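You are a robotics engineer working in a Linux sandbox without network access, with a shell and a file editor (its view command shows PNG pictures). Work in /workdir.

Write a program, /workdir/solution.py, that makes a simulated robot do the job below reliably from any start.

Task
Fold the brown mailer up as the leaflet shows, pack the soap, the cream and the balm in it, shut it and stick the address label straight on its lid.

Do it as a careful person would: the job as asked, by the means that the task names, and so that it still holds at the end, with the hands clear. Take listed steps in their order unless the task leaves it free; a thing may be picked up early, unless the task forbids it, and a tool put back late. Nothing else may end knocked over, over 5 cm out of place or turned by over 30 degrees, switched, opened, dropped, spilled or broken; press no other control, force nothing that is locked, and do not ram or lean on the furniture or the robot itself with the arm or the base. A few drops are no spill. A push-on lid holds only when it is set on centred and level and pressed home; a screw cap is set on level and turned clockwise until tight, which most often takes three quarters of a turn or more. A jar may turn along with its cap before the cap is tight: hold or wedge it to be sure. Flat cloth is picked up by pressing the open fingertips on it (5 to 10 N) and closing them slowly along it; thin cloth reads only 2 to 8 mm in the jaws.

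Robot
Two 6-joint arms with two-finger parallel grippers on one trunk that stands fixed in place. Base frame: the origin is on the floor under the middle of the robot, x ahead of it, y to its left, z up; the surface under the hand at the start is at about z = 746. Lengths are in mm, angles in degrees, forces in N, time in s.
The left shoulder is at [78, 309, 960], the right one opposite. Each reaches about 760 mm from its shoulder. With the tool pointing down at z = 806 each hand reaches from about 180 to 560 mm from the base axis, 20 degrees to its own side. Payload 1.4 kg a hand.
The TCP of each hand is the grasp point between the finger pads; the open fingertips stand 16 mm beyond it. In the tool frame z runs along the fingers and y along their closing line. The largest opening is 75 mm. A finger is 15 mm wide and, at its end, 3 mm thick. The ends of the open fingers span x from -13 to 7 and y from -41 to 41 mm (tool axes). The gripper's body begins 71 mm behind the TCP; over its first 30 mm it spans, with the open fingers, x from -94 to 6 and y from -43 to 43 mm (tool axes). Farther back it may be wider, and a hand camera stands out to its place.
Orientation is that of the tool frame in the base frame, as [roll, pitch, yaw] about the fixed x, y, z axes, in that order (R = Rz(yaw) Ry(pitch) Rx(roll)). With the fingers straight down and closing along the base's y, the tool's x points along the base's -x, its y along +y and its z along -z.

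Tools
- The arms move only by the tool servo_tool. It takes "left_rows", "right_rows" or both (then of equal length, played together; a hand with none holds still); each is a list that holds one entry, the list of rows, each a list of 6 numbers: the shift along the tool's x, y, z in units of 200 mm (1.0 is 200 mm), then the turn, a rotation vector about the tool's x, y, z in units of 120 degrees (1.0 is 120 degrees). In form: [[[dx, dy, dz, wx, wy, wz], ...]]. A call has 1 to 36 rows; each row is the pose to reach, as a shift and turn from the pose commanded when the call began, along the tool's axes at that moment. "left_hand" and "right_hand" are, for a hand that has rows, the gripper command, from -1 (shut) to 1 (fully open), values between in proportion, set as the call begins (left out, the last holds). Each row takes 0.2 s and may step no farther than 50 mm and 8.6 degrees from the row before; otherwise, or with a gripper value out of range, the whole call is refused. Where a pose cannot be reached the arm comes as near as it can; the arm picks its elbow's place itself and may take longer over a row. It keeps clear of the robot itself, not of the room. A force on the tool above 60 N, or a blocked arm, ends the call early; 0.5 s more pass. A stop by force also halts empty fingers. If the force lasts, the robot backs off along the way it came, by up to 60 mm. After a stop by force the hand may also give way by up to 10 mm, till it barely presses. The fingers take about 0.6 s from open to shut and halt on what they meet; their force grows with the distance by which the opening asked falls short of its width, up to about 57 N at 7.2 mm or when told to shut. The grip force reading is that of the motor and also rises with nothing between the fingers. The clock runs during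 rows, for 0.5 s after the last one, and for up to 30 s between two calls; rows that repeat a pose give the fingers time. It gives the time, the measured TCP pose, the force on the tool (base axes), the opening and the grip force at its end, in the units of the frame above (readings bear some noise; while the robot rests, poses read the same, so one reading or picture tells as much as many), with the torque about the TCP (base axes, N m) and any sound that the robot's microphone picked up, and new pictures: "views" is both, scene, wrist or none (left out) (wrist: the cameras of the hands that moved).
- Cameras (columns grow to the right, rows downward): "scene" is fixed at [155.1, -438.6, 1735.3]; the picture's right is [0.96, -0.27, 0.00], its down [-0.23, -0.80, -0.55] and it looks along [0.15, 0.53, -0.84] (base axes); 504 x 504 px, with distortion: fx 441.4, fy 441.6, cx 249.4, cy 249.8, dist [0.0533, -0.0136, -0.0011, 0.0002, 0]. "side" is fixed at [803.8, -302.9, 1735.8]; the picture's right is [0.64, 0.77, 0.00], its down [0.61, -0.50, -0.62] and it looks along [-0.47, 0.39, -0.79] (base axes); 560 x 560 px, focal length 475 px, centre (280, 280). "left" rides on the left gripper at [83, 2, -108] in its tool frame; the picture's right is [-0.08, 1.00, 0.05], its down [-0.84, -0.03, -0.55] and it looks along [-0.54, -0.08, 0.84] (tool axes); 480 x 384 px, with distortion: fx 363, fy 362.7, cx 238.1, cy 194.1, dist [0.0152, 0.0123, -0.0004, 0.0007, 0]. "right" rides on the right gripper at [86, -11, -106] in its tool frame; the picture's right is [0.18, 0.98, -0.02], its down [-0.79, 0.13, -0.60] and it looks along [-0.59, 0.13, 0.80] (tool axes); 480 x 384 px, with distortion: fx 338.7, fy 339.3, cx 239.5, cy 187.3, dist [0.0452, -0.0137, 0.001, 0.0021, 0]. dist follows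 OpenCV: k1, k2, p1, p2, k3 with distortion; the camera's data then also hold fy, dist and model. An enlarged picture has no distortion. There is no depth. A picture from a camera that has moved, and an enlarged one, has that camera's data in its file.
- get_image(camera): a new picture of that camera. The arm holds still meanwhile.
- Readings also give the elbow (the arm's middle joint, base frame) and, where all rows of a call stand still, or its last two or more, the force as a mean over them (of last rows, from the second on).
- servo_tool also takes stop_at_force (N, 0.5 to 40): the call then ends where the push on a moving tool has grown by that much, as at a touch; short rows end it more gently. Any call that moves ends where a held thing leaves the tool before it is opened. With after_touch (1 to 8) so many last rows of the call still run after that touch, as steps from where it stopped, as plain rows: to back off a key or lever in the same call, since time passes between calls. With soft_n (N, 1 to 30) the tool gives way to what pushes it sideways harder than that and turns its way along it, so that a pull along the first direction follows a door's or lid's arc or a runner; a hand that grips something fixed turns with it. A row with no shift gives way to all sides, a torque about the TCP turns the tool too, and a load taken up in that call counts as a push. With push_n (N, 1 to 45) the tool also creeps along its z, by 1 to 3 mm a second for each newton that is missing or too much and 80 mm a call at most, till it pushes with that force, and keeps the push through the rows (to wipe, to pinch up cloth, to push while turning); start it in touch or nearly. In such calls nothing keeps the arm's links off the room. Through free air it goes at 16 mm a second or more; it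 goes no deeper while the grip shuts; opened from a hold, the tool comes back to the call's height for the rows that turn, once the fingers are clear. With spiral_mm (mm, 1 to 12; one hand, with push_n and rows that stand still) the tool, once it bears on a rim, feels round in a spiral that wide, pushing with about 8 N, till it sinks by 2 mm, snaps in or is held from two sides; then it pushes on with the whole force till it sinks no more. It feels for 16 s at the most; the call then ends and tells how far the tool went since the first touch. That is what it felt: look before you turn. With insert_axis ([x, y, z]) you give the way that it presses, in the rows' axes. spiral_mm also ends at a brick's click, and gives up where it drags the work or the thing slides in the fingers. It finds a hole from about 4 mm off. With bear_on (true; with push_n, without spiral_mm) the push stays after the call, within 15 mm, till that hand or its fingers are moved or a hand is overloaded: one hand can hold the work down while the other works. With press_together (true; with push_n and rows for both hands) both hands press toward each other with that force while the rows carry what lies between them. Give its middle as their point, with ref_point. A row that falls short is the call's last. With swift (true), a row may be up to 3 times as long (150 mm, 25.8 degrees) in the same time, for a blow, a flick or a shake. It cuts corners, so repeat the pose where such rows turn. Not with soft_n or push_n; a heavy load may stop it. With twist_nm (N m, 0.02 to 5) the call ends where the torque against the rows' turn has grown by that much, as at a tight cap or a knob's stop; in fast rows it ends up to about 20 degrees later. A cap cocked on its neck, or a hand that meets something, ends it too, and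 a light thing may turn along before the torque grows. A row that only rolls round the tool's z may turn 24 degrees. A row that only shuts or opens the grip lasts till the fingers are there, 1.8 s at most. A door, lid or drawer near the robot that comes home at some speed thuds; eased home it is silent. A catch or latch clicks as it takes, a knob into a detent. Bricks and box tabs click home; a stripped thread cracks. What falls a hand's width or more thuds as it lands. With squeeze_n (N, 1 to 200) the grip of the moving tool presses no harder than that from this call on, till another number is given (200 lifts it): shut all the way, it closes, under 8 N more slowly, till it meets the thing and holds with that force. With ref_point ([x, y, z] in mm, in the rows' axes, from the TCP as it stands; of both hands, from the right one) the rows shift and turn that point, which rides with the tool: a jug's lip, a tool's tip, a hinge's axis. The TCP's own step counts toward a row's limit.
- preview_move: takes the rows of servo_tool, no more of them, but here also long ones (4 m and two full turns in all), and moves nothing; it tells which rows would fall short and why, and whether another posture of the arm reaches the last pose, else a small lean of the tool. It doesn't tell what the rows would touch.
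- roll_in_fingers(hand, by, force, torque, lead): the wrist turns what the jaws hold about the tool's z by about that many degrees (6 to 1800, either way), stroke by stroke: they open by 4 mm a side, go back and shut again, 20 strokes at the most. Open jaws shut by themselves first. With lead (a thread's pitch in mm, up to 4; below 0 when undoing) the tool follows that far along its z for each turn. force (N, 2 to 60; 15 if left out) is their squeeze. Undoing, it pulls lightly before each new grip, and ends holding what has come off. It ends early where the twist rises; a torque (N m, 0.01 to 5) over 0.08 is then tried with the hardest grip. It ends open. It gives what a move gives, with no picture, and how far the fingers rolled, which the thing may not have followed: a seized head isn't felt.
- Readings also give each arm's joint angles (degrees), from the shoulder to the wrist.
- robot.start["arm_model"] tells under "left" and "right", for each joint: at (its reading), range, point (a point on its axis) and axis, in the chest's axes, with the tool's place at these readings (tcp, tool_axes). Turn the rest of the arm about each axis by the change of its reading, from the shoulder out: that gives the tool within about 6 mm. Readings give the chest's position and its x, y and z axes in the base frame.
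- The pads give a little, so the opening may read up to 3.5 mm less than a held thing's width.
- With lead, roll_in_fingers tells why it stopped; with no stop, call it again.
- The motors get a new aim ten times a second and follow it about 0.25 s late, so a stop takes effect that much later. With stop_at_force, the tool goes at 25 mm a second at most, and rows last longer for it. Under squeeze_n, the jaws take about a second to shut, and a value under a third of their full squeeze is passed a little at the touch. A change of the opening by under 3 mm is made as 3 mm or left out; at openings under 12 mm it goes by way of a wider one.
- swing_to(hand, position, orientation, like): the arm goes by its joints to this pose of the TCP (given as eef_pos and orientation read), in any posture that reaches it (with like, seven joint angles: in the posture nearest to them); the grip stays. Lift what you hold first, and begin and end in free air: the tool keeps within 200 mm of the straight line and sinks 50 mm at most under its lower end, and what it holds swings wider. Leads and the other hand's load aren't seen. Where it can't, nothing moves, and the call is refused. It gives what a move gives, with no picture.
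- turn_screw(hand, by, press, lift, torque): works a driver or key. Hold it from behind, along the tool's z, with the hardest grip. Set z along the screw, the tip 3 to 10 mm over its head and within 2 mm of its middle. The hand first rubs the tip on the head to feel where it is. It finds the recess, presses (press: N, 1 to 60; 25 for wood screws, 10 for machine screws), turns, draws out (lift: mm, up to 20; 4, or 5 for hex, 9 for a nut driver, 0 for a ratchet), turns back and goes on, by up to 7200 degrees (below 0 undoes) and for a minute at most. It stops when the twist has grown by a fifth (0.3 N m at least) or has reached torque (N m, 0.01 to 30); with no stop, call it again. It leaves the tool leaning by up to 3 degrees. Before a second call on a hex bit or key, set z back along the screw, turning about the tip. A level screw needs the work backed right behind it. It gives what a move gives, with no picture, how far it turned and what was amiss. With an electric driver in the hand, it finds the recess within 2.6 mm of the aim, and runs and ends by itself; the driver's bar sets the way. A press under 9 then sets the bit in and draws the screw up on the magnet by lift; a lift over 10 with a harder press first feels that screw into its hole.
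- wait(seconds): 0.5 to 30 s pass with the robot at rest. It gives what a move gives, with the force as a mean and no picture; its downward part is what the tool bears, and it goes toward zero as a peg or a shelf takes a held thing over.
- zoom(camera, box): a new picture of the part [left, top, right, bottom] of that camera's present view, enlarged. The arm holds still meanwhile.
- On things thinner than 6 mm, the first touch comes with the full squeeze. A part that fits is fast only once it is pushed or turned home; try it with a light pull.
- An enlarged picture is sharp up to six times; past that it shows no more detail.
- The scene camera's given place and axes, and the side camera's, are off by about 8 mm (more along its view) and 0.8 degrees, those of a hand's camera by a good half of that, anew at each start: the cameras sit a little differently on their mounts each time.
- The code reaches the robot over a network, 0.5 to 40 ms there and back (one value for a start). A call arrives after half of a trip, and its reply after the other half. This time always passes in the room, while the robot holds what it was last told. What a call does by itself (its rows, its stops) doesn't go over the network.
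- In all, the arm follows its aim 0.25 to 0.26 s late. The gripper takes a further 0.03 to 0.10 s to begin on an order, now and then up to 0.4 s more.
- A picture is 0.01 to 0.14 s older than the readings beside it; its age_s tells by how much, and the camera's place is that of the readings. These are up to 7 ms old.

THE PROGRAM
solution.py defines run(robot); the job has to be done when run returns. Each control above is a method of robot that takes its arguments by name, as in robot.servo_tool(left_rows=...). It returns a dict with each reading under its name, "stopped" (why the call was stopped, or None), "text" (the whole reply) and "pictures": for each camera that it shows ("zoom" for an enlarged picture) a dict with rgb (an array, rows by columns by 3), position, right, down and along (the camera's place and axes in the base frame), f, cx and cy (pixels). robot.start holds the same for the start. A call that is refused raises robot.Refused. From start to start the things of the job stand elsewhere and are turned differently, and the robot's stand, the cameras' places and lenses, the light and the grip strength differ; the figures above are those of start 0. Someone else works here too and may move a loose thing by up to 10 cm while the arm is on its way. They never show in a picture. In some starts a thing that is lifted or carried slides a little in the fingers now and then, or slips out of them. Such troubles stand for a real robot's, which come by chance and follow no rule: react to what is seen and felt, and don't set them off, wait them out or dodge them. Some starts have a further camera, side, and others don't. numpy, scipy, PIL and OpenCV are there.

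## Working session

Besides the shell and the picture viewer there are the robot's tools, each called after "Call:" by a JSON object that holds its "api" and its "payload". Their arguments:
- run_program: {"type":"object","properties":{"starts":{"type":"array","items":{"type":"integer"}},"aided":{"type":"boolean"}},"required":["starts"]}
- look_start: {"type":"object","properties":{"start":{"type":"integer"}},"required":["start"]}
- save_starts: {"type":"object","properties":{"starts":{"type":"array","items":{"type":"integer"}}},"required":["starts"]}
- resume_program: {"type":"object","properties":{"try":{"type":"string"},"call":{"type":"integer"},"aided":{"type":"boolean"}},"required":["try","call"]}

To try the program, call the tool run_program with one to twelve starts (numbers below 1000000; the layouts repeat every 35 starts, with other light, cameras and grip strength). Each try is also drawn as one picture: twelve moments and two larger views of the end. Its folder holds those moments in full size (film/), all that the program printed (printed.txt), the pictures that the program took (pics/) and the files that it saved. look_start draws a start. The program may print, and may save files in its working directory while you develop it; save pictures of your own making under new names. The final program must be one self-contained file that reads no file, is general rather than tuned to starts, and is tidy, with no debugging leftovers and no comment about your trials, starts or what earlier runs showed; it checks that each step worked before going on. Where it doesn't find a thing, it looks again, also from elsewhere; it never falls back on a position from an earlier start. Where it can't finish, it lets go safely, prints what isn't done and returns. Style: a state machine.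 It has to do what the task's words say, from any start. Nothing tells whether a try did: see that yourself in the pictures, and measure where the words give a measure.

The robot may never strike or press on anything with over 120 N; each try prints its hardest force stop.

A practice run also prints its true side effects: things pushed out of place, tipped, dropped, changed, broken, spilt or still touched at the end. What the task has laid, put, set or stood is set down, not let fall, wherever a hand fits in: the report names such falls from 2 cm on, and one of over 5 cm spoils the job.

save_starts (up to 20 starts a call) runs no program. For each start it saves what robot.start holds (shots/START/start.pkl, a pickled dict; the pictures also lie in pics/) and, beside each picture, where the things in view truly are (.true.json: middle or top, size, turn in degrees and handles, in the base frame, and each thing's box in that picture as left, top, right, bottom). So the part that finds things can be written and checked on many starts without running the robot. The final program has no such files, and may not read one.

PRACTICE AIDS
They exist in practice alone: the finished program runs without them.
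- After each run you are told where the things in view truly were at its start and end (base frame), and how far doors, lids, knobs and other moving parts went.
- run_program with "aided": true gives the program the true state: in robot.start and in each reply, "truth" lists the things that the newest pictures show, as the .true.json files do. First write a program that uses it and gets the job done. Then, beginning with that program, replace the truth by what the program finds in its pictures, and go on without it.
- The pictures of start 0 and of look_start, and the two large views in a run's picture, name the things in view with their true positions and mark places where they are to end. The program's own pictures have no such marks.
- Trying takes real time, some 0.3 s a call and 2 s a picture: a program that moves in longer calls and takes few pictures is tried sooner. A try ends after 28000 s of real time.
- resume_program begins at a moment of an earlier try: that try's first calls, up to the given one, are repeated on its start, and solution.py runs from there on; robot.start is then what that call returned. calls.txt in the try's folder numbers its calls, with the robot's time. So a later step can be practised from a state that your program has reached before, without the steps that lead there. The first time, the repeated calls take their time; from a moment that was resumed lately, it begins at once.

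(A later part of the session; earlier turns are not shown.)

```bash
cd /workdir && cat src/j_pack.py src/k_lid.py
```

```text
from i_sides import *  # DEV


# ---------------------------------------------------------------- the goods

# Each lies across the box: how far back, and how the hand is rolled to clear the walls and the lid.
BERTHS = {"cream": (14, -8), "balm": (-18, -1), "soap": (-4, -6)}
GRIP_HEIGHT = 6
# What a hand carries: the poses that would put it back, and how it is held.
Burden = namedtuple("Burden", "way_back grip")


class Packer(SideFolder):

    def pick(self, name):
        """Take a carton across its width, slowly and lightly."""
        hand, arm, carton = "left", self.arms["left"], self.goods[name]
        # The slim cartons show their length better than their width.
        width = 2 * (carton.half[1] if name == "soap" else 0.311 * carton.half[0])
        opening = min(width + 17.3, 75)

        def at(flip, lean, roll):
            axes = rot(EX, roll) @ rot(EY, lean) @ leaning(0, 0, 0)
            return carton.place @ placed(0, 0, flip) @ tip_pose((0, 0, GRIP_HEIGHT - carton.half[2]), axes)

        options = [(abs(b - 20) / 60 + abs(r) / 15, (f, b, r))
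                   for f in (0, 180) for b in range(5, 51, 5) for r in range(-24, 25, 6)]
        del self.obstacles[name]
        try:
            flip, lean, roll = self.choose(hand, options, [(at, self.angles, opening)])
        finally:
            self.obstacles[name] = carton
        pose = at(flip, lean, roll)
        above = self.within_reach(hand, shifted(backed(pose, 25), 15 * EZ))
        self.go(hand, above, opening, [above])
        if not self.still_lies(name):
            raise Failure(f"the {name} has been moved")
        self.rig.line(hand, [pose], 40)
        if arm.pose[2, 3] < pose[2, 3] + 7:
            self.rig.grip(hand, 0, 9, squeeze_n=7) if name == "soap" else self.ease_shut(hand)
        st(self, "gripped " + name, hand); note(lab(name))  # TRACE
        if not width / 2 - 2 < arm.opening < width + 10:
            self.rig.line(hand, [pose, pose, above], 60, opening)
            raise Failure(f"the {name} is not in the fingers")
        del self.obstacles[name]
        reach = carton.half[0] - carton.half[1]
        arm.load = [(*p, np.hypot(*carton.half[1:]) + 3)
                    for p in apply(inv(pose) @ carton.place, np.linspace(-reach * EX, reach * EX, 4))]
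        self.burdens[hand] = Burden([above, pose], lean)
        self.rig.line(hand, [above], 60)
        self.check_carton(name)

    def ease_shut(self, hand):
        """Jaws that have met resistance go on more softly, so the tips drag on the board as they begin to shut."""
        pose = self.arms[hand].goal
        low = shifted(pose, -4 * EZ)
        self.shove(hand, [low] * 4, [-k * EZ for k in (2, 10, 18, 18)])
        self.rig.play({hand: [low] * 6}, {hand: 0}, {hand: [-18 * EZ]}, squeeze_n=4)
        st(self, "stalled", hand)  # TRACE
        self.shove(hand, [low] * 2 + [pose] * 6, [-k * EZ for k in [8] + [0] * 7])

    def check_carton(self, name):
        if self.arms["left"].opening < 10:
            self.unload("left", 0)
            raise Failure(f"the {name} has slipped out of the fingers")

    def unload(self, hand, opening):
        del self.burdens[hand]
        self.arms[hand].load = []
        self.rig.grip(hand, opening, 3, squeeze_n=200)

    def put_back(self, hand):
        above, pose = self.burdens[hand].way_back
        self.go(hand, above, None, [pose], 40)
        self.unload(hand, self.arms[hand].opening + 14)
        self.rig.line(hand, [above], 60)

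    def stow(self, name):
        """Set the carton down in the box. The soap lies on the other two."""
        hand, arm = "left", self.arms["left"]
        floor = THICK + (name == "soap") * CARTON_HEIGHT
        u, roll = BERTHS[name]
        axes = rot(EX, roll) @ rot(EY, self.burdens[hand].grip) @ leaning(0, 0, 0)
        pose = self.place @ placed(u, 0, 90) @ tip_pose((0, 0, floor + GRIP_HEIGHT), axes)
        above = shifted(pose, (HEIGHT + 30 - floor) * (EZ + math.tan(math.radians(roll)) * self.place[:3, 0]))
        self.go(hand, above, None, [above] * 6)
        st(self, "above", hand); note(lab(name))  # TRACE
        self.check_carton(name)
        self.shove(hand, [shifted(pose, 10 * EZ), pose, pose, pose], [-k * EZ for k in (0, 0, 1.5, 1.5)], 50)
        st(self, "down", hand); note(lab(name))  # TRACE
        if arm.pose[2, 3] > pose[2, 3] + 16:
            self.rig.line(hand, [above], 80)
            raise Failure(f"the {name} does not go down into the box")
        self.unload(hand, arm.opening + 7)
        self.rig.line(hand, [above], 80)
        st(self, "out", hand); note(lab(name))  # TRACE
from j_pack import *  # DEV


# ---------------------------------------------------------------- the lid

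SPRING = 0.64
# The opening of the fingers that keep the tuck curled on its way into the box.
GAP = 45
# Angles of the tuck as it is curled, with the fingers' opening; then of the tuck and the lid as they swing.
CURL = ((52, 62), (64, 62), (77, 62), (88, 58), (97, 52), (104, GAP), (106, GAP))
SWING = ((104, -8), (104, 0), (104, 8), (104, 16), (105, 24), (107, 32), (109, 40), (111, 48), (112, 55), (112, 62), (111, 68))


class Closer(Packer):

    def on_wing(self, hand, lean, angle, along=66, out=26):
        s = SIGN[hand]
        rim = self.rim(hand + " wing", (LID_AT + along, s * (WING_AT + out)), 0, self.shape({hand + " wing": angle}))
        return fork(rim, s, THICK, 90, -s * lean)

    def take_wing(self, hand, pose):
        self.go(hand, backed(pose, 50), 32, [pose])
        self.rig.grip(hand, 0)
        st(self, "wing gripped", hand)  # TRACE
        if not 1 < self.arms[hand].opening < 5:
            raise Failure("the wing is not in the fingers")

    def free_wing(self, hand):
        self.rig.grip(hand, 26, 2)
        self.rig.line(hand, [backed(self.arms[hand].goal, 50)])
        st(self, "wing free", hand)  # TRACE

    def turn_wing(self, hand):
        """Grip the wing and turn it, so that its crease gives and the lid's does not."""
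        wing = hand + " wing"
        now = self.angles[wing]
        lean, end = self.choose(
            hand, [(abs(b - 45) / 100 + (150 - e) / 50, (b, e)) for b in range(35, 61, 5) for e in range(90, 151, 5)],
            [(lambda b, e, k=k: self.on_wing(hand, b, now + k * (e - now)), self.angles, 30 if k < 1 else THICK)
             for k in (0, 0.6, 1)], skip=[wing])
        rest = SPRING * (end - 11)
        self.take_wing(hand, self.on_wing(hand, lean, now))
        self.rig.line(hand, [self.on_wing(hand, lean, a) for a in np.linspace(now, end, 22)])
        st(self, "wing turned", hand)  # TRACE
        self.rig.call("wait", seconds=3)
        self.rig.line(hand, [self.on_wing(hand, lean, a) for a in np.linspace(end, rest, 10)])
        self.free_wing(hand)
        self.angles[wing] = rest - 6

    def pinch_wing(self, hand, end=162):
        """One finger pushes the wing on round and pinches it toward the other, which backs the lid."""
        s, opening, inward = SIGN[hand], 38, 30
        crease = self.rim("lid", (LID_AT + 58, s * WING_AT), s * 90)

        def at(lean, out, opening=opening):
            return fork(crease, s, opening, 90, s * lean, out, -2 * (opening > 30))

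        lean, = self.choose(hand, [(abs(b - 28) / 60, (b,)) for b in range(12, 37, 4)],
                            [(lambda b, k=k: at(b, k), self.angles, opening) for k in (45, -inward)], skip=[hand + " wing"])
        self.go(hand, at(lean, 50), opening, [at(lean, 18)])
        steps = (0, -15, -inward)
        self.guide(hand, [at(lean, k) for k in steps], [2.2 * crease[:3, :3] @ unit(vec(0, -opening, k)) for k in steps])
        narrow = inward * math.tan(math.radians(180 - end)) + THICK
        self.shove(hand, [at(lean, -inward, narrow)] * 3, [-3 * crease[:3, 1]] * 3, 40, narrow)
        st(self, "wing pinched", hand)  # TRACE
        self.rig.call("wait", seconds=4)
        self.shove(hand, [at(lean, -inward), at(lean, 30)], [np.zeros(3)] * 2, 70, opening)
        st(self, "wing free", hand)  # TRACE
        self.angles[hand + " wing"] = 88

    def break_tuck(self, hand):
        """Grip the tuck and turn it square, so that its crease gives and the lid's does not."""
        s = SIGN[hand]

        def at(lean, v, angle):
            rim = self.rim("tuck", (TUCK_AT + 30, s * v), 0, self.shape({"tuck": angle, "lid": min(self.angles["lid"], 22 - 0.4 * angle)}))
            return fork(rim, s, THICK, 90, -s * lean)

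        now = self.angles["tuck"]
        *pick, end = self.choose(
            hand, [(abs(b - 50) / 200 + (100 - e) / 40, (b, v, e))
                   for b in range(20, 76, 5) for v in (15, 35, 55) for e in range(70, 101, 5)],
            [(lambda b, v, e, k=k: at(b, v, now + k * (e - now)), self.angles, 26 if k < 1 else THICK) for k in (0, 0.6, 1)],
            skip=["tuck"])
        rest = SPRING * (end - 11)
        self.go(hand, backed(at(*pick, now), 60), 30, [at(*pick, now)])
        self.rig.grip(hand, 0)
        st(self, "tuck gripped", hand)  # TRACE
        if not 1 < self.arms[hand].opening < 5:
            raise Failure("the tuck is not in the fingers")
        self.rig.line(hand, [at(*pick, a) for a in np.linspace(now, end, 14)], 50)
        st(self, "tuck turned", hand)  # TRACE
        self.rig.call("wait", seconds=3)
        self.rig.line(hand, [at(*pick, a) for a in np.linspace(end, rest, 7)], 50)
        self.rig.grip(hand, 26, 2)
        self.rig.line(hand, [backed(at(*pick, rest), 60)])
        st(self, "tuck free", hand)  # TRACE
        self.angles["tuck"] = rest

    def tucked_in(self):
        return self.angles["lid"] > 66 and self.angles["tuck"] > 70

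    def hold_lid(self, hand):
        """Grip the folded wing below the tuck's way, and turn it well in so that it will clear the side wall."""
        wing = hand + " wing"

        def at(lean, away=0.0):
            return backed(self.on_wing(hand, lean, self.angles[wing], 44, 37), away)

        stages = [(lambda b, k=k: at(b, k), self.shape({"tuck": 114}), 26) for k in (0, 50)]
        lean, = self.choose(hand, [(b / 200, (b,)) for b in range(54, 87, 2)], stages, skip=[wing])
        self.take_wing(hand, at(lean))
        self.angles[wing] = max(self.angles[wing], 96)
        self.rig.line(hand, [at(lean)])

    def brace(self, hand):
        """Set a fingertip against the foot of the back wall, as a stop for the light box. Gives its way out."""
        self.park(hand)
        clear, touch = self.plan(hand, [self.behind("back", (DEPTH + up, SIGN[hand] * v), {}, off)
                                        for up, v, off in ((28, 30, 12), (9, 0, 0))])
        self.go(hand, clear, 0, [touch], 40)
        return clear

    def plant(self, hand, shift):
        """Move the fingertip that stops the box, and press it on the table so that it no longer gives way."""
        pose = self.arms[hand].goal
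        low = Stop(apply(pose, TIP) * vec(1, 1, 0) + shift, EZ, self.angles).poses(pose[None, :3, :3])[0]
        self.shove(hand, [shifted(pose, shift), low, low, low], [-force * EZ for force in (0, 2, 8, 15)], 25)
        self.holds[hand] = "face"
        st(self, "planted", hand)  # TRACE

    def raise_lid(self, hand):
        """Push a lid that hangs half shut back from within."""
        stops = []
        for i, angle in enumerate(np.linspace(self.angles["lid"], -34, 7)):
            shape = self.shape({"lid": angle})
            point, normal = self.face("tuck", (TUCK_AT + 22, SIGN[hand] * 64, THICK + 8 * (i == 0)), shape)
            stops.append(Stop(point, normal, shape, ["tuck"] if i else ()))
        outside = Stop(stops[0].point + 50 * SIGN[hand] * self.place[:3, 1], stops[0].normal, self.angles)
        clear, *poses = self.plan(hand, [outside] + stops)
        self.go(hand, clear, 0, poses[:1])
        self.shove(hand, poses[1:], [-0.35 * i * self.panel("lid", s.angles)[:3, 2] for i, s in enumerate(stops[1:], 1)], 35)
        st(self, "lid raised", hand)  # TRACE
        self.rig.call("wait", seconds=5)
        self.rig.line(hand, poses[1:-1][::-1] + [shifted(poses[1], (clear - poses[0])[:3, 3])], 60)
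        self.angles["lid"] = -8

    def corner(self, lid):
        return self.rim("lid", (TUCK_AT, 0), 0, self.shape({"lid": lid}))

    def astride(self, hand, lean, tuck, lid, opening, off=0.0):
        """Tool pose with one fingertip on the lid and the other on the tuck."""
        tilt = np.clip(92 + lid, 90, 112)
        along = min(47, (opening * math.sin(math.radians(tilt)) - 2) / math.sin(math.radians(tuck)))
        tip = polar(along, tuck) + polar(MID + off, tuck - 90) + (0, MID) + polar(opening, -tilt)
        tip += polar(6.2 * math.sin(math.radians(lean)), 90 - tilt)
        return fork(self.corner(lid), SIGN[hand], opening, tilt, -SIGN[hand] * lean, *tip)

    def on_lid(self, hand, lean, lid, tilt, opening):
        """Tool pose with one fingertip on the lid near its front edge."""
        up, out = polar(6.2 * math.sin(math.radians(lean)), tilt)
        return fork(self.corner(lid), SIGN[hand], opening, tilt, -SIGN[hand] * lean, out - 29, up)

    def shut_lid(self, hand):
        """Two fingertips take the corner between lid and tuck, which curls the tuck in, and swing it into the box.

        The other hand holds the lid back until the tuck is curled, and then stops the box from sliding away.
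        The tuck is bent no more than it must be: its spring against the front wall keeps the lid down.
        """
        mate, arm = other(hand), self.arms[hand]
        bent, ajar, tucked = self.angles["tuck"], self.angles["lid"], self.tucked_in()
        # What is added to the push and to the pose, in the axes of the lid.
        extra, offset = np.zeros(3), np.zeros(3)

        def swing(pose, tuck, lid, on_tuck, opening):
            self.angles.update(tuck=tuck, lid=lid)
            axes = self.panel("lid")[:3, :3]
            crease = np.interp(lid, (0, 24, 40, 55, 70), (90, 330, 320, 220, 150))
            on_face = (crease - on_tuck * (44 + 108 * math.cos(math.radians(tuck)))) / 80 * (lid > ajar)
            pose, push = shifted(pose, axes @ offset), on_tuck * self.panel("tuck")[:3, 2] + axes @ (on_face * EZ + extra)
            self.shove(hand, [pose] * 2, [push] * 2, 40, opening)
            lag = (apply(pose, TIP) - arm.tip) @ axes
            note(f"swing {tuck:.0f} {lid:.0f} extra {extra} lag {lag} nudge {offset[0]:.1f} w {arm.opening}", tr())  # TRACE
            extra[:] = np.clip(extra * (1, 1, 0.8) + 0.1 * lag, -3, 3)

        def curl(tuck, lid, opening=GAP):
            swing(self.astride(hand, lean, tuck, lid, opening), tuck, lid, min(0.05 * tuck - 1, 3.9), opening)

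        def check_curl(tuck, lid):
            """Go deeper or less deep over the corner until the tuck is seen to have about this angle."""
            for _ in range(4):
                seen = self.glance(hand, {"tuck": tuck, "lid": lid})
                miss = 0 if seen is None or seen.margins["tuck"] < 5 else seen.angles["tuck"] - tuck
                if -3 < miss < 6 or miss < -18:
                    break
                offset[0] += np.clip(0.8 * miss, -6, 6)
                curl(tuck, lid)
            if miss < -7:
                raise Failure("the tuck has not curled")

        first, last = (bent, ajar, CURL[0][1], 14), (*SWING[-1], GAP)
        lean, = self.choose(hand, [(b / 150, (b,)) for b in range(0, 56, 5)],
                            [(lambda b, k=k: self.astride(hand, b, *k), self.shape({"tuck": k[0], "lid": k[1]}), k[2])
                             for k in (last if tucked else first, last)], False, ["tuck", "lid", "front"])
        if tucked:
            clear = self.brace(mate)
            self.go(hand, shifted(self.on_lid(hand, lean, ajar, 144, GAP), 15 * EZ), GAP)
        else:
            self.hold_lid(mate)
            self.go(hand, self.astride(hand, lean, *first), first[2])
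            self.holds[hand] = "corner"
            for tuck, opening in CURL:
                curl(max(tuck, bent + 4), ajar, opening)
            self.free_wing(mate)
            self.place = (self.glance(hand, {"tuck": 102, "lid": ajar + 4}) or self).place
            clear = self.brace(mate)
            for tuck, lid in (step for step in SWING if step[1] > ajar + 4):
                curl(tuck, lid)
                if lid == 32:
                    before, self.place = self.place, (self.glance(hand, {"tuck": tuck, "lid": lid - 4}) or self).place
                    self.plant(mate, gap(before, self.place)[0] * before[:3, 0])
                elif lid == 48:
                    check_curl(tuck, lid)
        for lid, tilt, on_tuck, opening in ((70, 127, 2.5, GAP), (73, 144, 0, GAP), (79, 160, 0, GAP), (86, 168, 0, 62)):
            extra *= 0.4
            if lid > ajar:
                swing(self.on_lid(hand, lean, lid, tilt, opening), 100, lid, on_tuck, opening)
        for lid, force in ((91, 6), (93, 12)):
            self.shove(hand, [self.on_lid(hand, lean, lid, 172, 66)] * 2, [-force * EZ] * 2, 40, 66)
            st(self, "pressed", hand); note(self.rig.heard, tr("lid", "tuck flap"))  # TRACE
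        self.angles.update({"lid": 90, "tuck": 90, "left wing": 91, "right wing": 91})
        self.holds.pop(hand, None)
        self.release(mate)
        self.rig.line(mate, [clear])
        self.rig.call("wait", seconds=15)
        self.lift_off(hand, 70)
        st(self, "off", hand); note(tr("lid", "tuck flap"))  # TRACE
```

```bash
cd /workdir && cat > tools/final.py <<'EOF'
"""final.py [out] -> tidy single file"""
import sys,glob,re,ast,builtins,collections
parts=[open(f).read() for f in sorted(glob.glob('/workdir/src/[a-y]_*.py'))]
s='\n'.join(l for p in parts for l in p.split('\n') if not (l.endswith('# DEV') or l.endswith('# TRACE')))
s=re.sub(r'\n{4,}','\n\n\n',s).rstrip()+'\n'
t=ast.parse(s)
out=sys.argv[1] if len(sys.argv)>1 else '/workdir/solution.py'
open(out,'w').write(s)
words=collections.Counter(re.findall(r'[A-Za-z_][A-Za-z_0-9]*',s))
defined=set()
for n in ast.walk(t):
    if isinstance(n,(ast.FunctionDef,ast.ClassDef)):
        defined.add(n.name)
        if words[n.name]<2 and not n.name.startswith(('state_','__')): print('unused def',n.name)
    if isinstance(n,(ast.Import,ast.ImportFrom)):
        for a in n.names:
            k=(a.asname or a.name).split('.')[0]; defined.add(k)
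            if words[k]<2: print('unused import',k)
    if isinstance(n,ast.Name) and isinstance(n.ctx,ast.Store): defined.add(n.id)
    if isinstance(n,ast.arg): defined.add(n.arg)
    if isinstance(n,ast.ExceptHandler) and n.name: defined.add(n.name)
loads=collections.Counter(n.id for n in ast.walk(t) if isinstance(n,ast.Name) and isinstance(n.ctx,ast.Load))
for k in loads:
    if k not in defined and not hasattr(builtins,k): print('UNDEFINED',k)
attr_load=collections.Counter(n.attr for n in ast.walk(t) if isinstance(n,ast.Attribute) and isinstance(n.ctx,ast.Load))
for n in ast.walk(t):
    if isinstance(n,ast.Attribute) and isinstance(n.ctx,ast.Store) and not attr_load[n.attr]: print('attr never read',n.attr)
    if isinstance(n,ast.FunctionDef):
        if not loads[n.name] and not attr_load[n.name] and not n.name.startswith(('state_','__')): print('never called',n.name)
        st=set(m.id for m in ast.walk(n) if isinstance(m,ast.Name) and isinstance(m.ctx,ast.Store))|set(a.arg for a in n.args.args)
        ld=set(m.id for m in ast.walk(n) if isinstance(m,ast.Name) and isinstance(m.ctx,ast.Load))
        for k in st-ld-{'_','self'}: print('unused local',n.name,k)
for n in t.body:
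    if isinstance(n,ast.Assign):
        for m in ast.walk(n.targets[0]):
            if isinstance(m,ast.Name) and not loads[m.id]: print('unused constant',m.id)
print(len(s.split('\n')),'lines; longest',max(map(len,s.split('\n'))), 'over 130:',sum(len(l)>130 for l in s.split('\n')))
EOF
python3 tools/final.py /tmp/final.py; grep -n "truth\|DEV\|TRACE\|MOCK" /tmp/final.py | head; sed -n 1,30p /tmp/final.py; cat exp/job.py; cat tools/mm; cat tools/sm
```

```text
unused def tool_pose
unused local mark_out name
never called tool_pose
unused local plan worst
attr never read force
3111 lines; longest 139 over 130: 10
import math
import re
from collections import Counter, namedtuple

import cv2
import numpy as np
from scipy import ndimage
from scipy.optimize import least_squares
from scipy.spatial.transform import Rotation

HANDS = ("left", "right")
JOINTS = [0, 1, 3, 4, 5, 6]
EX, EY, EZ = np.eye(3)
DOWN = np.diag([-1.0, 1.0, -1.0])


# ---------------------------------------------------------------- geometry

def vec(*a):
    return np.array(a, float)


def unit(v):
    return v / np.linalg.norm(v, axis=-1, keepdims=True)


def rot(axis, deg):
    x, y, z = axis
    k = np.array([[0, -z, y], [z, 0, -x], [-y, x, 0]], float)
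    a = math.radians(deg)
def main(robot):
    DEV['patience']=5; job=revive(Job,robot); job.run()
#!/bin/sh
# mock several starts, show only trouble
cd /workdir; python3 tools/build.py exp/${X:-job}.py
echo "$@" | tr ' ' '\n' | OMP_NUM_THREADS=1 xargs -P2 -I{} sh -c 'timeout 250 python3 tools/mock.py {} > /tmp/mm_{}.txt 2>&1'
for n in "$@"; do awk -v n=$n '/CHECKPOINT/{s=$5" "$6" "$7} /folding place/{fp=$0; sub(/.*place/,"",fp)} /FAILURE|Error|no view| q\[/{l=$0; sub(/^[^\]]*\] /,"",l); print "   ",s,":",l} END{print n,fp,"->",s}' /tmp/mm_$n.txt | sed 's/TRUE//; s/  */ /g' | cut -c1-190; done
#!/usr/bin/env python3
"""one-screen digest of runs: sm RUNPREFIX"""
import sys,glob,re
for d in sorted(glob.glob('/workdir/runs/'+sys.argv[1]+'*')):
    if not glob.glob(d+'/notes.txt'): continue
    out=[];state='';looks=0
    def flush():
        if looks>{'wing':2+('right' in state),'flap':2,'align':1,'roll':2,'peel':1}.get(state.split(' ')[0],1): out.append(f'{state} x{looks}')
    for l in open(d+'/notes.txt'):
        m=re.match(r'\[(\d+) \d+s\] (.*)',l)
        if not m: continue
        n,t=m.groups()
        if t.startswith('== CHECK'):
            new=t[14:].split('TRUE')[0].strip()
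            if new!=state: flush(); looks=0
            state=new
        elif t.startswith('look'):
            looks+=1
            w=re.findall(r'WRONG \S+ \S+|OFF \[.*?\]|UNSOUND',t)
            if w and '-w' in sys.argv: out.append(f'{n}:'+','.join(x.replace('WRONG ','') for x in w))
        elif t.startswith('FAILURE'): out.append(f'{n} {state}: !{t[8:].split("[")[0].strip()} <'+','.join(re.findall(r"'(\w+)'",t)[1:-1])+'>')
        elif t.startswith('lost'): out.append(f'{n} {t}')
        elif t.startswith('label off'): out.append(re.sub(' +',' ',t.split(']')[0]))
        elif t.startswith('!!') and ('crack' in t or 'thud' in t): out.append(f'{n} {state} {t[3:40]}')
        elif 'Error' in t: out.append(t[-200:])
    print(d[-3:],'|',' | '.join(out),'| END',state)
```

```bash
cd /workdir && cat src/z_dev.py | cut -c1-220; ls runs | tail -15
```

```text
# ---------------------------------------------------------------- development only
import pickle, base64, zlib, time, traceback
np.set_printoptions(precision=1, suppress=True, linewidth=250)
DEV = dict(calls=0, log=[], notes=[], truth=None, clock=0)
def note(*a):
    if not ''.join(map(str, a)).strip(): return
    DEV['notes'].append('[%d %.0fs] ' % (DEV['calls'], DEV['clock']) + ' '.join('%.2f' % x if isinstance(x, float) else str(x) for x in a))
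def trace(rig, tool, args, reply):
    DEV['calls'] += 1
    DEV['clock'] = reply.get('clock', DEV['clock'])
    if 'truth' in reply: DEV['truth'] = reply['truth']
    odd = {k: v for k, v in reply.items() if v and not any(w in k for w in ('text', 'clock', 'stops so', 'stopped in', '_eef', '_orient', 'force', '_torque', '_grip', 'joint', 'elbow', 'chest', 'truth', 'pictures'))}
    if odd and tool not in ('zoom',): note('!!', odd)
    job = DEV.get('job')
    if reply.get('pictures') and 'MOCK' not in globals():
        reply = dict(reply); reply['pictures'] = {c: dict(p) for c, p in reply['pictures'].items()}
        with open('rgb.bin', 'ab') as f:
            for p in reply['pictures'].values():
                a = np.asarray(p['rgb'], np.uint8); p['rgb'] = (f.tell(), a.shape); f.write(a.tobytes())
    DEV['log'].append(dict(n=DEV['calls'], tool=tool, reply=reply, pose={h: a.pose for h, a in rig.arms.items()}, goal={h: a.goal for h, a in rig.arms.items()},
        aim={h: a.aim for h, a in rig.arms.items()}, eye={h: a.eye() for h, a in rig.arms.items()}, q={h: (a.q, a.slack, a.opening) for h, a in rig.arms.items()}, fixed={c: v.pose for c, v in rig.fixed.items()},
        place=getattr(job, 'place', None), angles=dict(getattr(job, 'angles', {})), wall=time.time()))
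def tr(*names):
    out = []
    for t in DEV['truth'] or []:
        n = t['name'].replace('brown mailer ', '').replace(' wall', '').replace('left ', 'L').replace('right ', 'R')
        if 'now' in t and 'mailer' in t['name'] and (abs(t['now'] - DEV.setdefault('last', {}).get(n, 0)) > 1.5 or n in names):
            out.append('%s=%.0f' % (n, t['now'])); DEV['last'][n] = t['now']
        if n == 'brown mailer':
            b = 'box%s yaw%.0f tilt%s' % ([int(v) for v in t['centre']], t['yaw'] + 90, t['tilt'])
            if b != DEV.get('lastbox'): out.append(b)
            DEV['lastbox'] = b
    return 'TRUE ' + ' '.join(sorted(out))
def lean_of(p):
    z = -p[:3, 2]; heading = math.degrees(math.atan2(z[1], z[0])); tilt = math.degrees(math.acos(np.clip(z[2], -1, 1)))
    x = rot(rot(EZ, heading) @ EY, -tilt) @ p[:3, 0]
    return '%.0f/%.0f/%.0f' % (heading, tilt, math.degrees(math.atan2(x[1], x[0])))
def true_angles():
    return {t['name'][13:].replace(' wall', '').replace('lid wing', 'wing').replace('tuck flap', 'tuck').replace('lid tuck', 'tuck'): t['now'] for t in DEV['truth'] or [] if 'now' in t and 'mailer' in t['name']}
def true_place(job):
    t = thing('brown mailer')
    if t: return job.W @ placed(*t['centre'][:2], t['yaw'] + 90, job.z0)
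def anchor(job):
    t = thing('brown mailer')
    if t: job.z0 = t['centre'][2] - 1.5; job.W = job.place @ inv(placed(*t['centre'][:2], t['yaw'] + 90, job.z0))
def check(job, name, block):
    t = thing(name)
    if t and hasattr(job, 'W'):
        P = job.W @ placed(*t['centre'][:2], t['yaw'] + 90 * ('label' in name or 'board' in name), t['centre'][2])
        note('found', name, block.place[:2, 3], 'err', np.r_[(block.place - P)[:3, 3], wrap(heading_of(block.place) - heading_of(P), 180)], (np.sort(2 * block.half[:2]) - np.sort(t['size'][:2])) * ('label' not in name))
    else: note('found', name, block.place[:3, 3], heading_of(block.place), 2 * block.half)
def st(job, tag, h, spot=TIP):
    a = job.arms[h]; m = inv(job.place)
    note(tag, h[0], 'at', apply(m @ a.pose, spot), 'err', apply(m @ a.pose, spot) - apply(m @ a.goal, spot), 'F', a.force, 'w', a.opening, tr())
def _freeze(o):
    if isinstance(o, View):
        return ('@View', {k: (v.shape if k == 'rgb' else v) for k, v in o.__dict__.items() if k not in ('layers', 'free')})
    if isinstance(o, Block): return ('@@', *o)
    if isinstance(o, Burden): return ('@#', *o)
    if isinstance(o, dict): return {k: _freeze(v) for k, v in o.items()}
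    if isinstance(o, (list, tuple)): return type(o)(_freeze(v) for v in o)
    if globals().get(type(o).__name__) is type(o) and hasattr(o, '__dict__'):
        return ('@' + type(o).__name__, {k: _freeze(v) for k, v in o.__dict__.items() if k != 'robot'})
    return o
def _thaw(o):
    if isinstance(o, tuple) and len(o) == 3 and isinstance(o[0], str) and o[0] == '@#': return Burden(*o[1:])
    if isinstance(o, tuple) and len(o) == 3 and isinstance(o[0], str) and o[0] == '@@': return Block(*o[1:])
    if isinstance(o, tuple) and len(o) == 2 and isinstance(o[0], str) and o[0][0] == '@':
        c = globals()[o[0][1:]]; x = c.__new__(c); x.__dict__.update({k: _thaw(v) for k, v in o[1].items()})
        if c is View: x.rgb = np.zeros(x.rgb, np.uint8)
        return x
    if isinstance(o, dict): return {k: _thaw(v) for k, v in o.items()}
    if isinstance(o, (list, tuple)): return type(o)(_thaw(v) for v in o)
    return o
def checkpoint(job, name):
    pickle.dump((DEV['calls'], _freeze(job.__dict__)), open('ck_%d.pkl' % DEV['calls'], 'wb'))
    note('== CHECKPOINT', name, tr()); open('notes.txt', 'w').write('\n'.join(DEV['notes']) + '\n')
def revive(cls, robot):
    if not CHECKPOINT:
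        job = cls(robot)
    else:
        DEV['calls'], d = min((pickle.loads(zlib.decompress(base64.b64decode(c))) for c in CHECKPOINT.split()),
            key=lambda c: sum(np.abs(a[1]['q'] - np.array(robot.start[h + '_joint angles'])[JOINTS]).sum() for h, a in c[1]['rig'][1]['arms'].items()))
        job = cls.__new__(cls); job.__dict__.update(_thaw(d)); job.rig.robot = robot; job.arms = job.rig.arms; job.visits = Counter(job.visits)
    DEV['job'] = job
    for a in job.arms.values(): a.__dict__.setdefault('push', np.zeros(3)); a.__dict__.setdefault('load', [])
    for k, v in dict(seen_place=job.place, seen_angles=dict(job.angles), shaken=False, burdens={}, flaws=[], goods={n: b for n, b in job.obstacles.items() if n in CARTONS}, walls=[s for s in HANDS if job.angles.get(s + '
    return job
def snap(job, size=190, cams=('scene', 'side'), at=(30, 0, 40)):
    for c in cams:
        if c in job.rig.fixed: job.rig.close_up(c, apply(job.place, np.array(at) + size * np.r_[np.eye(3)[:2], -np.eye(3)[:2]]))
def run(robot):  # replaces the plain run
    t = time.time()
    import signal
    def bark(*a): raise RuntimeError('watchdog')
    signal.signal(signal.SIGVTALRM, bark); signal.setitimer(signal.ITIMER_VIRTUAL, 200 if "MOCK" in globals() else 1500, 5)
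    signal.signal(signal.SIGALRM, bark); signal.setitimer(signal.ITIMER_REAL, 6000, 5)
    try:
        main(robot)
    except Exception:
        note(" | ".join(l.strip() for l in traceback.format_exc().split("\n") if l.strip(" ~^") and "File" not in l)[-420:])
    import resource; note('wall %.0f cpu %.0f mem %d' % (time.time() - t, time.process_time(), resource.getrusage(0).ru_maxrss / 1e3))
    open('notes.txt', 'w').write('\n'.join(DEV['notes']) + '\n')
    pickle.dump(DEV['log'], open('log.pkl', 'wb'))
def begin_look(job):
    DEV['first'] = DEV['calls'] + 1; DEV['guess'] = job.place; DEV['t0'] = time.process_time()
def short(n): return n.replace('left ', 'L').replace('right ', 'R').replace(' ear', 'E')
def end_look(job, hand, panels, est):
    seen = {}; t = None; p = None
    for e in DEV['log'][-60:]:
        if e['n'] >= DEV['first'] and e['reply'].get('pictures'):
            DEV['truth'] = e['reply'].get('truth'); seen.update(true_angles()); t = thing('brown mailer') or t
    if t is not None and hasattr(job, 'W'):
        p = job.W @ placed(*t['centre'][:2], t['yaw'] + 90, job.z0)
        if t['tilt'] >= 3 and job.angles['back'] < 20: seen['bottom'] = t['tilt']; seen['front'] = seen.get('front', t['tilt']) - t['tilt']; p = p @ frame(p=(DEPTH * (1 - math.cos(math.radians(t['tilt']))), 0, 0))
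    DEV['log'][-1]['look2'] = dict(prior=dict(job.angles), former=dict(job.seen_angles), seen=seen, place=p, guess=job.place, first=DEV['first'], hand=hand, panels=panels, doubts=job.doubts(), state=job.state, got=est an
    if est is None: return
    A = est.angles; err = gap(p, est.place)[[0, 1, 5]] if p is not None else np.zeros(3)
    note('look', gap(DEV['guess'], est.place)[[0, 1, 5]], '%d%%/%d' % (100 * est.share(), len(est.sightings)), '' if est.sound else 'UNSOUND',
         ' '.join('%s %.0f(%.0f)' % (short(n), A[n], min(est.margins[n], 99)) for n in PANELS if abs(A[n] - job.seen_angles[n]) > 5 or abs(A[n] - job.angles[n]) > 5),
         ' '.join('WRONG %s %.0f/%.0f' % (short(n), A[n], a) for n, a in seen.items() if abs(A[n] - a) > 5 + 7 * ('top' in n or 'inner' in n)), 'OFF %s' % err if np.abs(err).max() > 2.2 else '', '%.0fs' % (time.process_t
def draw(job, poses=None, angles=None, openings=None, name='/workdir/view/d.png', k=1.0):
    out = []; m = inv(job.place); angles = job.angles if angles is None else angles
    for ax in (np.array([[0, -1, 0], [-1, 0, 0]]), np.array([[0, -1, 0], [0, 0, -1]]), np.array([[-1, 0, 0], [0, 0, -1]])):
        im = np.full((420, 460, 3), 255, np.uint8); c = vec(230, 210 if ax[1, 0] else 390)
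        P = lambda p: np.round(k * np.asarray(p) @ ax.T + c).astype(np.int32)
        for h, col in zip(HANDS, ((0, 0, 220), (220, 90, 0))):
            a = job.arms[h]; ce, ra, _ = body_spheres(a, (poses or {}).get(h, a.goal), (openings or {}).get(h, a.opening))
            for p, r in zip(P(apply(m, ce)), ra): cv2.circle(im, tuple(map(int, p)), max(1, int(k * r)), col, 1)
        for n, t in folded(angles).items(): cv2.polylines(im, [P(apply(t, np.c_[PANELS[n].outline, np.full(len(PANELS[n].outline), MID)]))], True, (0, 90, 0), 2)
        for pl, half in job.boxes():
            cv2.polylines(im, [cv2.convexHull(P(apply(m @ pl, np.array([(x, y, z) for x in (1, -1) for y in (1, -1) for z in (1, -1)]) * half)))], True, (120, 120, 120), 1)
        out.append(im)
    cv2.imwrite(name, np.hstack(out))
def why(job, hand, pose, angles, opening=0.0, skip=()):
    arm = job.arms[hand]; q = arm.posture(pose)[0]; c, r, m = body_spheres(arm, pose, opening)
    t = job.arms[other(hand)]; tc, tr_, _ = body_spheres(t, t.goal, t.opening); big = r > 3
    card = {n: (card_distance(c[big], job.place, angles, [k for k in PANELS if k != n]) - r[big]).min() for n in PANELS if n not in skip}
    n = min(card, key=card.get)
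    box = [int((box_distance(c, *b) - r).min()) for b in job.boxes()]
    return 'q%s margin %.0f plate %.0f table %.0f mate %.0f %s %.0f boxes %s' % (q.round().astype(int), m, plate_gap(arm, q, opening), (c[big, 2] - r[big]).min(), sphere_gap(c, r, tc, tr_), n, card[n], box)
def thing(name):
    for t in DEV['truth'] or []:
        if t['name'] == name: return t
def lab(name='address label'): return ' '.join(str(v) for k, v in (thing(name) or {}).items() if k not in ('name', 'box', 'size'))
def shots(job, p, size=90):
    for c in job.rig.fixed: job.rig.close_up(c, p + size * np.r_[np.eye(3), -np.eye(3)])
def enter(job):
    if DEV.get('state') != job.state or job.shaken: checkpoint(job, ' '.join(job.state))
    DEV['state'] = job.state
    return job.state[:len(DEV.get('until', 'x'))] == DEV.get('until')
def failed(job, trouble):
    note('FAILURE', trouble, [f.name for f in traceback.extract_tb(trouble.__traceback__)[1:]]); DEV['fails'] = DEV.get('fails', 0) + 1
    if job.place is not None: shots(job, apply(job.place, (30, 0, 40)), 200)
    return DEV['fails'] > DEV.get('patience', 0)
096_start210
097_start206
097_start210
098_start220
098_start221
098_start222
098_start223
098_start224
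098_start225
098_start226
098_start227
098_start228
098_start229
098_start230
098_start231
```

```bash
cd /workdir && grep -n "tool_pose\|def mark_out\|mark_out(\|\.force\b" src/*.py tools/*.py | cut -c1-170; tools/nn 098_start230 'CHECKPOINT flap left' 40 230
```

```text
src/b_fit.py:10:def mark_out():
src/b_fit.py:32:MARKS, MARK_PANEL, MARK_CREASE = mark_out()
src/c_rig.py:24:def tool_pose(tip, pointing, front):
src/c_rig.py:69:        self.force = np.array(reply.get(self.hand + "_mean force", reply[self.hand + "_contact_force"]), float)
src/z_dev.py:55:    note(tag, h[0], 'at', apply(m @ a.pose, spot), 'err', apply(m @ a.pose, spot) - apply(m @ a.goal, spot), 'F', a.force, 'w', a.opening, tr())
221 == flap left box[409, 53, 758] yaw17
226 took r at [-57.3 -39.9 40.2] err [-0.8 2.1 -0.1] F [-0.6 -0.3 0.8] w 2.2 Rfront ear=-6 box[407, 55, 758] yaw16 front=91
231 look [0.1 2.7 -0.5] 88%/3 front 91(73) RfrontE -5(10) 2s
233 heeled r at [-54.3 -52. 51.7] err [2.7 -1.9 -1.1] F [0.4 -0.4 0.1] w 2.2 Router=4 box[412, 52, 773] yaw17 tilt7 front=88
235 under l at [-4.1 191.4 53.7] err [-1.6 1. -0.6] F [0.3 0.2 1.4] w 49.9 Linner=6 Louter=8 Ltop=20 Router=1 box[409, 52, 758] yaw16 front=90
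236 flap up l at [-2.4 32.8 85.5] err [-0.1 2.2 -0.9] F [-0.6 1. 2.3] w 29.9 Linner=16 Louter=91 Ltop=68 box[409, 52, 757] yaw16
238 flap eased l at [-3.7 172.1 85.2] err [-1.4 -1. 0.1] F [-3.3 -3.5 0.2] w 29.9 Linner=4 Louter=36 Ltop=33
243 look [1.4 -0.4 0.] 88%/3 UNSOUND Louter 40(79) Ltop 35(30) 6s
243 == roll left 
245 lid l at [58.2 70.8 119.8] err [-2.5 0.8 -0.9] F [3.3 1.7 -0.2] w 0.0 back=89 box[409, 52, 758] yaw16
247 lid l at [87.6 70.1 118.4] err [-0.6 0.1 0.] F [-3.1 -1.1 0.5] w 0.0 box[409, 52, 757] yaw16
253 look [1.9 0.5 -0.] 84%/3 back 88(99) 2s
255 over l at [20.1 86.5 43.6] err [-7.7 2.6 -6.3] F [-2.1 0.7 7.2] w 62.1 Lfront ear=106 Linner=91 Llid wing=52 Louter=91 Ltop=37 Rfront ear=-4 back=67 box[414, 67, 758] yaw5 front=86
259 shut l at [36.3 75.7 40.7] err [8.4 -19.6 14.4] F [-1.4 -2.6 3.3] w 37.0 Lback ear=89 Lfront ear=95 Linner=111 Louter=89 Ltop=26 box[422, 67, 758] yaw4 front=84
260 sheared l at [34.1 79.5 42.4] err [6.2 -13.4 11.1] F [0.1 -2.8 1.9] w 34.4 box[420, 70, 758] yaw5
262 shut l at [36.5 78.5 41.5] err [8.6 -16.8 15.2] F [-4.7 3.2 5.8] w 31.2 Linner=113 Ltop=28 box[423, 68, 757] yaw4
263 sheared l at [35.5 80.8 43.2] err [7.6 -12.1 11.8] F [0.2 -3. 1.] w 30.7 box[422, 69, 757] yaw5
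265 shut l at [36.5 78.8 42.3] err [8.6 -16.5 16.1] F [-6.1 5.2 7.9] w 28.5 Ltop=31 box[424, 68, 757] yaw5
266 sheared l at [36.4 80.2 44.1] err [8.5 -12.7 12.8] F [1.2 -2.8 0.7] w 29.0 
268 shut l at [36.7 79.8 43.1] err [8.8 -15.5 16.9] F [-5.7 4.8 8.] w 26.1 Ltop=32 box[425, 68, 757] yaw4
269 sheared l at [36.8 80.3 44.8] err [8.9 -12.6 13.5] F [0.7 -2.8 1.6] w 27.5 Ltop=30 back=68
271 shut l at [39.2 78.4 44.2] err [11.3 -16.9 18.] F [-5.8 4.5 8.1] w 25.4 Ltop=32 box[427, 66, 757] yaw4
272 sheared l at [38.1 80.3 46.] err [10.2 -12.6 14.6] F [0.8 -3.1 1.4] w 26.6 Lfront ear=93 Ltop=30 box[426, 67, 758] yaw4
274 shut l at [40.2 78.3 45.1] err [12.2 -17. 18.9] F [-6. 5.5 8.] w 24.5 Ltop=33 box[428, 66, 757] yaw4
275 sheared l at [38. 81.3 46.9] err [10.1 -11.6 15.6] F [0. -2.3 2.5] w 25.6 Ltop=31 box[426, 68, 758] yaw4
277 shut l at [40.8 79.4 46.6] err [12.9 -15.9 20.4] F [-5.8 5.6 9.] w 23.8 Ltop=32 back=70 box[428, 66, 757] yaw4
278 sheared l at [40.9 80.2 48.5] err [13. -12.7 17.1] F [1.1 -2.3 2.1] w 24.3 Ltop=30 box[428, 67, 757] yaw4
280 shut l at [42.3 79.9 49.] err [14.3 -15.4 22.8] F [-6.6 5.1 10.7] w 21.9 Ltop=33 box[429, 66, 757] yaw4
281 sheared l at [42.6 80.2 50.6] err [14.7 -12.7 19.2] F [-0.2 -2.7 4.6] w 22.6 Ltop=30 box[428, 66, 757] yaw4
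283 shut l at [44.1 80.3 50.1] err [16.2 -15. 23.8] F [-6.4 4.2 10.9] w 20.0 Linner=115 Ltop=34 box[429, 66, 758] yaw4
284 sheared l at [44.3 80.6 52.] err [16.4 -12.3 20.7] F [2.1 -1.6 1.5] w 21.0 Ltop=31 back=72 box[429, 66, 757] yaw4
285 FAILURE the tabs of the left wall did not click home ['state_roll', 'roll_flap']
299 == roll left Lback ear=85 Linner=68 Louter=51 Ltop=38 box[410, 74, 757] yaw7
303 look [6.1 2. 0.3] 86%/3 back 72(95) Louter 51(17) Ltop 36(22) Linner 70(22) LfrontE 85(3) LbackE 84(9) Lwing 52(28) RfrontE -12(29) WRONG LfrontE 85/92 5s
306 took r at [-58.1 -38. 42.8] err [-1.6 0. -0.3] F [-1.8 -1.5 0.9] w 2.6 Rback ear=-11 Rfront ear=-12 box[408, 74, 758] yaw7 front=91 lid=7
311 look [-0.1 -0.3 -0.2] 85%/3 front 91(61) WRONG LfrontE 87/92 2s
313 lid l at [63.2 70.5 119.5] err [0.4 0.5 -0.9] F [3.6 0.5 0.3] w 0.0 Linner=75 Llid wing=39 Ltop=40 back=86 box[408, 74, 758] yaw7 tilt1
315 lid l at [100.7 69.5 112.3] err [-1.4 -0.5 -1.] F [-3.9 -0.9 0.5] w 0.0 box[408, 74, 757] yaw7
319 look [0.1 0.6 -0.1] 82%/3 back 86(98) Lwing 39(17) 2s
319 q[28 22 137 -16 114 24] margin 38 plate 65 table 36 mate 52 left wing -15 boxes [38, 509, 293, 356, 336, 374, 207, 324, 180]
```

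```bash
cd /workdir && cat src/h_walls.py | sed -n 95,214p
```

```text
        self.rig.line(hand, [backed(self.arms[hand].goal, 65)])
        st(self, "released", hand)  # TRACE

    def behind(self, panel, point, changes, off=0.0):
        """A stop on the outer face of a panel, in the shape that the mailer has after these changes."""
        angles = self.shape(changes)
        place, normal = self.face(panel, (*point, -off), angles)
        return Stop(place, -normal, angles)

    def raise_back(self):
        """Prop the lid on the left fingers, press the bottom down and swing the back wall upright."""
        if "right" not in self.holds:
            self.hold("right", -88, [-45], 14, [{"bottom": 22, "front": 0}])
            self.angles.update(bottom=min(self.angles["front"] - 5, 22), front=0)
            self.look("left", "lid", "left wing")
        stops = [self.behind("lid", (138, v), {"left wing": w}, off) for v, w, off in ((150, 0, 16), (114, 10, 16), (78, 40, 4))]
        stops += [self.behind("lid", (150, 78), {"bottom": 0, "back": a, "left wing": w})
                  for a, w in ((44, 40), (62, 20), (80, 0), (98, 0))]
        outside, under, *poses = self.plan("left", stops, mate=False)
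        way_in = [outside, under, shifted(poses[0], -6 * EZ), poses[0]]
        self.go("left", outside, 0, way_in[1:])
        try:
            self.hold("right", 12, [8], 25, [{"bottom": 0, "front": 27, "back": a} for a in (90, 100)])
        except Failure:
            self.rig.line("left", way_in[::-1], 60)
            raise
        note("mate gap", self.room("left", poses)[:, -2] + 10)  # TRACE
        self.angles.update(bottom=0, front=27, back=50)
        self.shove("left", poses[1:], [-2.5 * s.normal for s in stops[3:]], 35)
        st(self, "raised", "left")  # TRACE
        self.rig.call("wait", seconds=6)
        self.rig.line("left", poses[-2:0:-1], 80)
        self.release("right")
        st(self, "let go", "left")  # TRACE

    def crease(self, hand, panel, point, shapes, force, seconds, rest):
        """Push on a panel's outer face so that the mailer goes through these shapes, and ease back to one of them."""
        stops = [self.behind(panel, point, a, 10 * (i == 0)) for i, a in enumerate(shapes)]
        poses = self.plan(hand, stops)
        self.go(hand, poses[0], 0)
        self.shove(hand, poses, [-force * s.normal * min(1, i / 3) for i, s in enumerate(stops)], 35)
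        st(self, panel, hand)  # TRACE
        self.rig.call("wait", seconds=seconds)
        self.rig.line(hand, poses[rest:-1][::-1], 45)
        st(self, panel, hand)  # TRACE

    def square_back(self, hand):
        """Nearly upright, the back wall has its ear under the side flap's way and its lid behind it."""
        self.crease(hand, "lid", (175, SIGN[hand] * 70), [{"back": self.angles["back"]}, {"back": 87}], 2.5, 0.5, 0)
        self.angles["back"] = 85

    def bear_down(self, hand, wall, spot=TIP):
        """Press a wall on over while its ears give way, and keep it there until its crease has set."""
        arm, force = self.arms[hand], 10.0
        push = unit(self.panel(wall, {wall: OVERBEND})[:3, 2] - 2.2 * EZ)
        for _ in range(10):
            self.rig.press(hand, force * push, 4)
            u, _, z = apply(inv(self.place) @ arm.pose, spot)
            along = DEPTH + (u if wall == "front" else -u)
            angle = 180 - math.degrees(math.atan2(z - 5, along))
            st(self, f"{wall} {force:.0f} N {angle:.0f}", hand)  # TRACE
            force = np.clip(force + np.clip(1.5 * (SET_AT - angle), -7, 5), 4, 30)
        self.rig.press(hand, 3 * push, 3)
        self.angles.update({wall: 88, f"left {wall} ear": -14, f"right {wall} ear": -14})

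    def hold_flap(self):
        if self.holds.get("right") != "flap":
            self.hold("right", 0, [-188], 40, [{"back": a} for a in range(70, 145, 8)], 72)

    def set_back(self):
        now = self.angles["back"]
        steps = np.linspace(now, 118, 1 + math.ceil((118 - now) / 25))
        # A push high on the lid is light, and does not drag the blank round the hand that holds it.
        stops = [self.behind("lid", (np.interp(a, (85, 118), (190, 148)), 60), {"back": a}, 9 * (a == now)) for a in steps]
        stops += [self.behind("back", point, {"back": a}) for point, a in (((126, 55), 124), ((110, 38), 129), ((110, 38), OVERBEND))]
        stops[-1].lean = 15
        poses = self.plan("left", stops)
        pushes = [-s.normal * 4 * min(1, (s.angles["back"] - now) / 90) for s in stops]
        for i in (-3, -2):
            pushes[i] += 2 * unit(stops[-2].point - stops[-4].point)
        self.go("left", poses[0], 0)
        self.shove("left", poses, pushes, 35)
        st(self, "back", "left")  # TRACE
        self.bear_down("left", "back")
        self.rig.line("left", poses[max(0, np.searchsorted(steps, 82) - 1):-1][::-1], 80)
        st(self, "back", "left")  # TRACE

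    def set_front(self):
        """Carry the front wall's edge up on an open finger, then push it on over with the fingertip."""
        hand, opening = "left", 26
        steps = [self.angles["front"] - 8] + [a for a in range(40, 146, 15) if a > self.angles["front"] + 5]

        def at(way, tilt, lean, v, angle, out=0.0):
            tip = polar(62.6, angle) - polar(11, max(angle, 90 - tilt)) + MID
            return fork(self.rim("bottom", (-DEPTH, v), 180), way, opening, tilt, lean, tip[0] + out, max(tip[1], 5))

        # The nearer the push is to the hand that holds the blank, the less it turns it.
        options = [(abs(t - 20) / 40 + abs(b) / 100 + v / 130, (w, t, b, v))
                   for w in (1, -1) for t in (8, 14, 20) for b in (-20, 0, 20) for v in (22, -22, -36)]
        pick = self.choose(hand, options, [(lambda *o, a=a: at(*o, a, 6), self.shape({"front": 0}), opening)
                                           for a in (steps[0], 90, 145)])
        first = at(*pick, steps[0], 6)
        self.go(hand, shifted(first, 40 * EZ), opening, [first])
        poses = [at(*pick, a) for a in steps]
        self.shove(hand, poses, [max(0, a - 25) / 24 * self.panel("front", {"front": a})[:3, 2] for a in steps], 11)
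        st(self, "front", hand)  # TRACE
        self.bear_down(hand, "front", vec(0, pick[0] * opening / 2, TIP[2]))
        self.rig.line(hand, [at(*pick, a) for a in (130, 110, 90, 70)] + [shifted(at(*pick, 70), 30 * EZ)], 80)
        st(self, "front", hand)  # TRACE

    def fold_ear(self, side, wall):
        """The push is low on the ear, so that it hardly tips the wall that carries it."""
        ear, end = f"{side} {wall} ear", 157
        now, upright = self.angles[ear], self.angles[wall]
        steps = np.linspace(now, end, 1 + math.ceil((end - now) / 24))
        sunk = min(upright, 76) if ear == "left back ear" else upright
        shapes = [{ear: a, wall: np.interp(a, (90, end), (upright, sunk))} for a in steps]
        point = (70 if wall == "back" else -68, SIGN[side] * 139)
        self.crease(side, ear, point, shapes, 2.0, 8, max(0, np.searchsorted(steps, 86) - 1))
        self.angles.update({ear: 93, wall: sunk})
```

```bash
cd /workdir && export OMP_NUM_THREADS=1; python3 tools/show.py 098_start230 -c 3 -s 400 -i 251 252 253 286 287 288 ; grep -n "" runs/098_start230/calls.txt | sed -n 246,258p | cut -c1-150; grep "^\[\(24[0-9]\|25[0-5]\) " runs/098_start230/notes.txt | cut -c1-200; cat tools/roll.py | head -30
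```

```text
/workdir/runs/098_start230 5
246:246 468.2 s wait
247:247 469.6 s servo_tool
248:248 472.8 s servo_tool
249:249 474.3 s servo_tool
250:250 476.9 s servo_tool
251:251 476.9 s get_image
252:252 477.0 s zoom
253:253 477.2 s zoom
254:254 480.9 s servo_tool
255:255 485.4 s servo_tool
256:256 486.6 s servo_tool
257:257 488.2 s servo_tool
258:258 489.3 s servo_tool
[243 457s] look [ 1.4 -0.4  0. ] 88%/3 UNSOUND Louter 40(79) Ltop 35(30)   6s
[243 457s] == CHECKPOINT roll left TRUE 
[243 457s] plan left ['65/44/-144', '65/44/-144'] [0.  0.3]
[245 467s] lid l at [ 58.2  70.8 119.8] err [-2.5  0.8 -0.9] F [ 3.3  1.7 -0.2] w 0.00 TRUE back=89 box[409, 52, 758] yaw16 tilt0
[247 470s] lid l at [ 87.6  70.1 118.4] err [-0.6  0.1  0. ] F [-3.1 -1.1  0.5] w 0.00 TRUE box[409, 52, 757] yaw16 tilt0
[253 477s] look [ 1.9  0.5 -0. ] 84%/3  back 88(99)   2s
[253 477s] choose left (48,) [0.  0.8 0.7]
[255 485s] over l at [20.1 86.5 43.6] err [-7.7  2.6 -6.3] F [-2.1  0.7  7.2] w 62.10 TRUE Lfront ear=106 Linner=91 Llid wing=52 Louter=91 Ltop=37 Rfront ear=-4 back=67 box[414, 67, 758] yaw5 tilt0 fr
import sys,glob,re
for d in sorted(sum((glob.glob('/workdir/runs/%s*'%p) for p in sys.argv[1:]),[])):
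    try: L=open(d+'/notes.txt').read().split('\n')
    except: continue
    cur={}; out=None
    for l in L:
        for k,v in re.findall(r'(?<![a-zA-Z])((?:[LR]back |[LR]front )?[A-Za-z]+)=(-?\d+)',l): cur[k]=v
        if 'CHECKPOINT' in l:
            if out and len(out)>1: print(' '.join(out)[:330])
            out=[d[-12:-9]+d[-3:]+' '+l.split()[5][0]] if 'roll' in l else None
            if out: s=l.split()[5][0].upper()
        elif out is not None:
            m=re.search(r'\] (over|shut|sheared|press) . at .*err \[([^\]]*)\] F \[([^\]]*)\] w ([\d.]+)',l)
            if m: out.append('%s%.1f(%s,%s)'%(m[1][0] if m[1]!='sheared' else 'X',float(m[4]),cur.get(s+'top'),cur.get(s+'inner'))+(' b%s f%s'%(cur.get('back'),cur.get('front')) if m[1]=='over' else ''))
            if 'click' in l and 'FAIL' not in l: out.append('C'*l.count('click'))
            if 'FAILURE' in l: out.append('FAIL')
```

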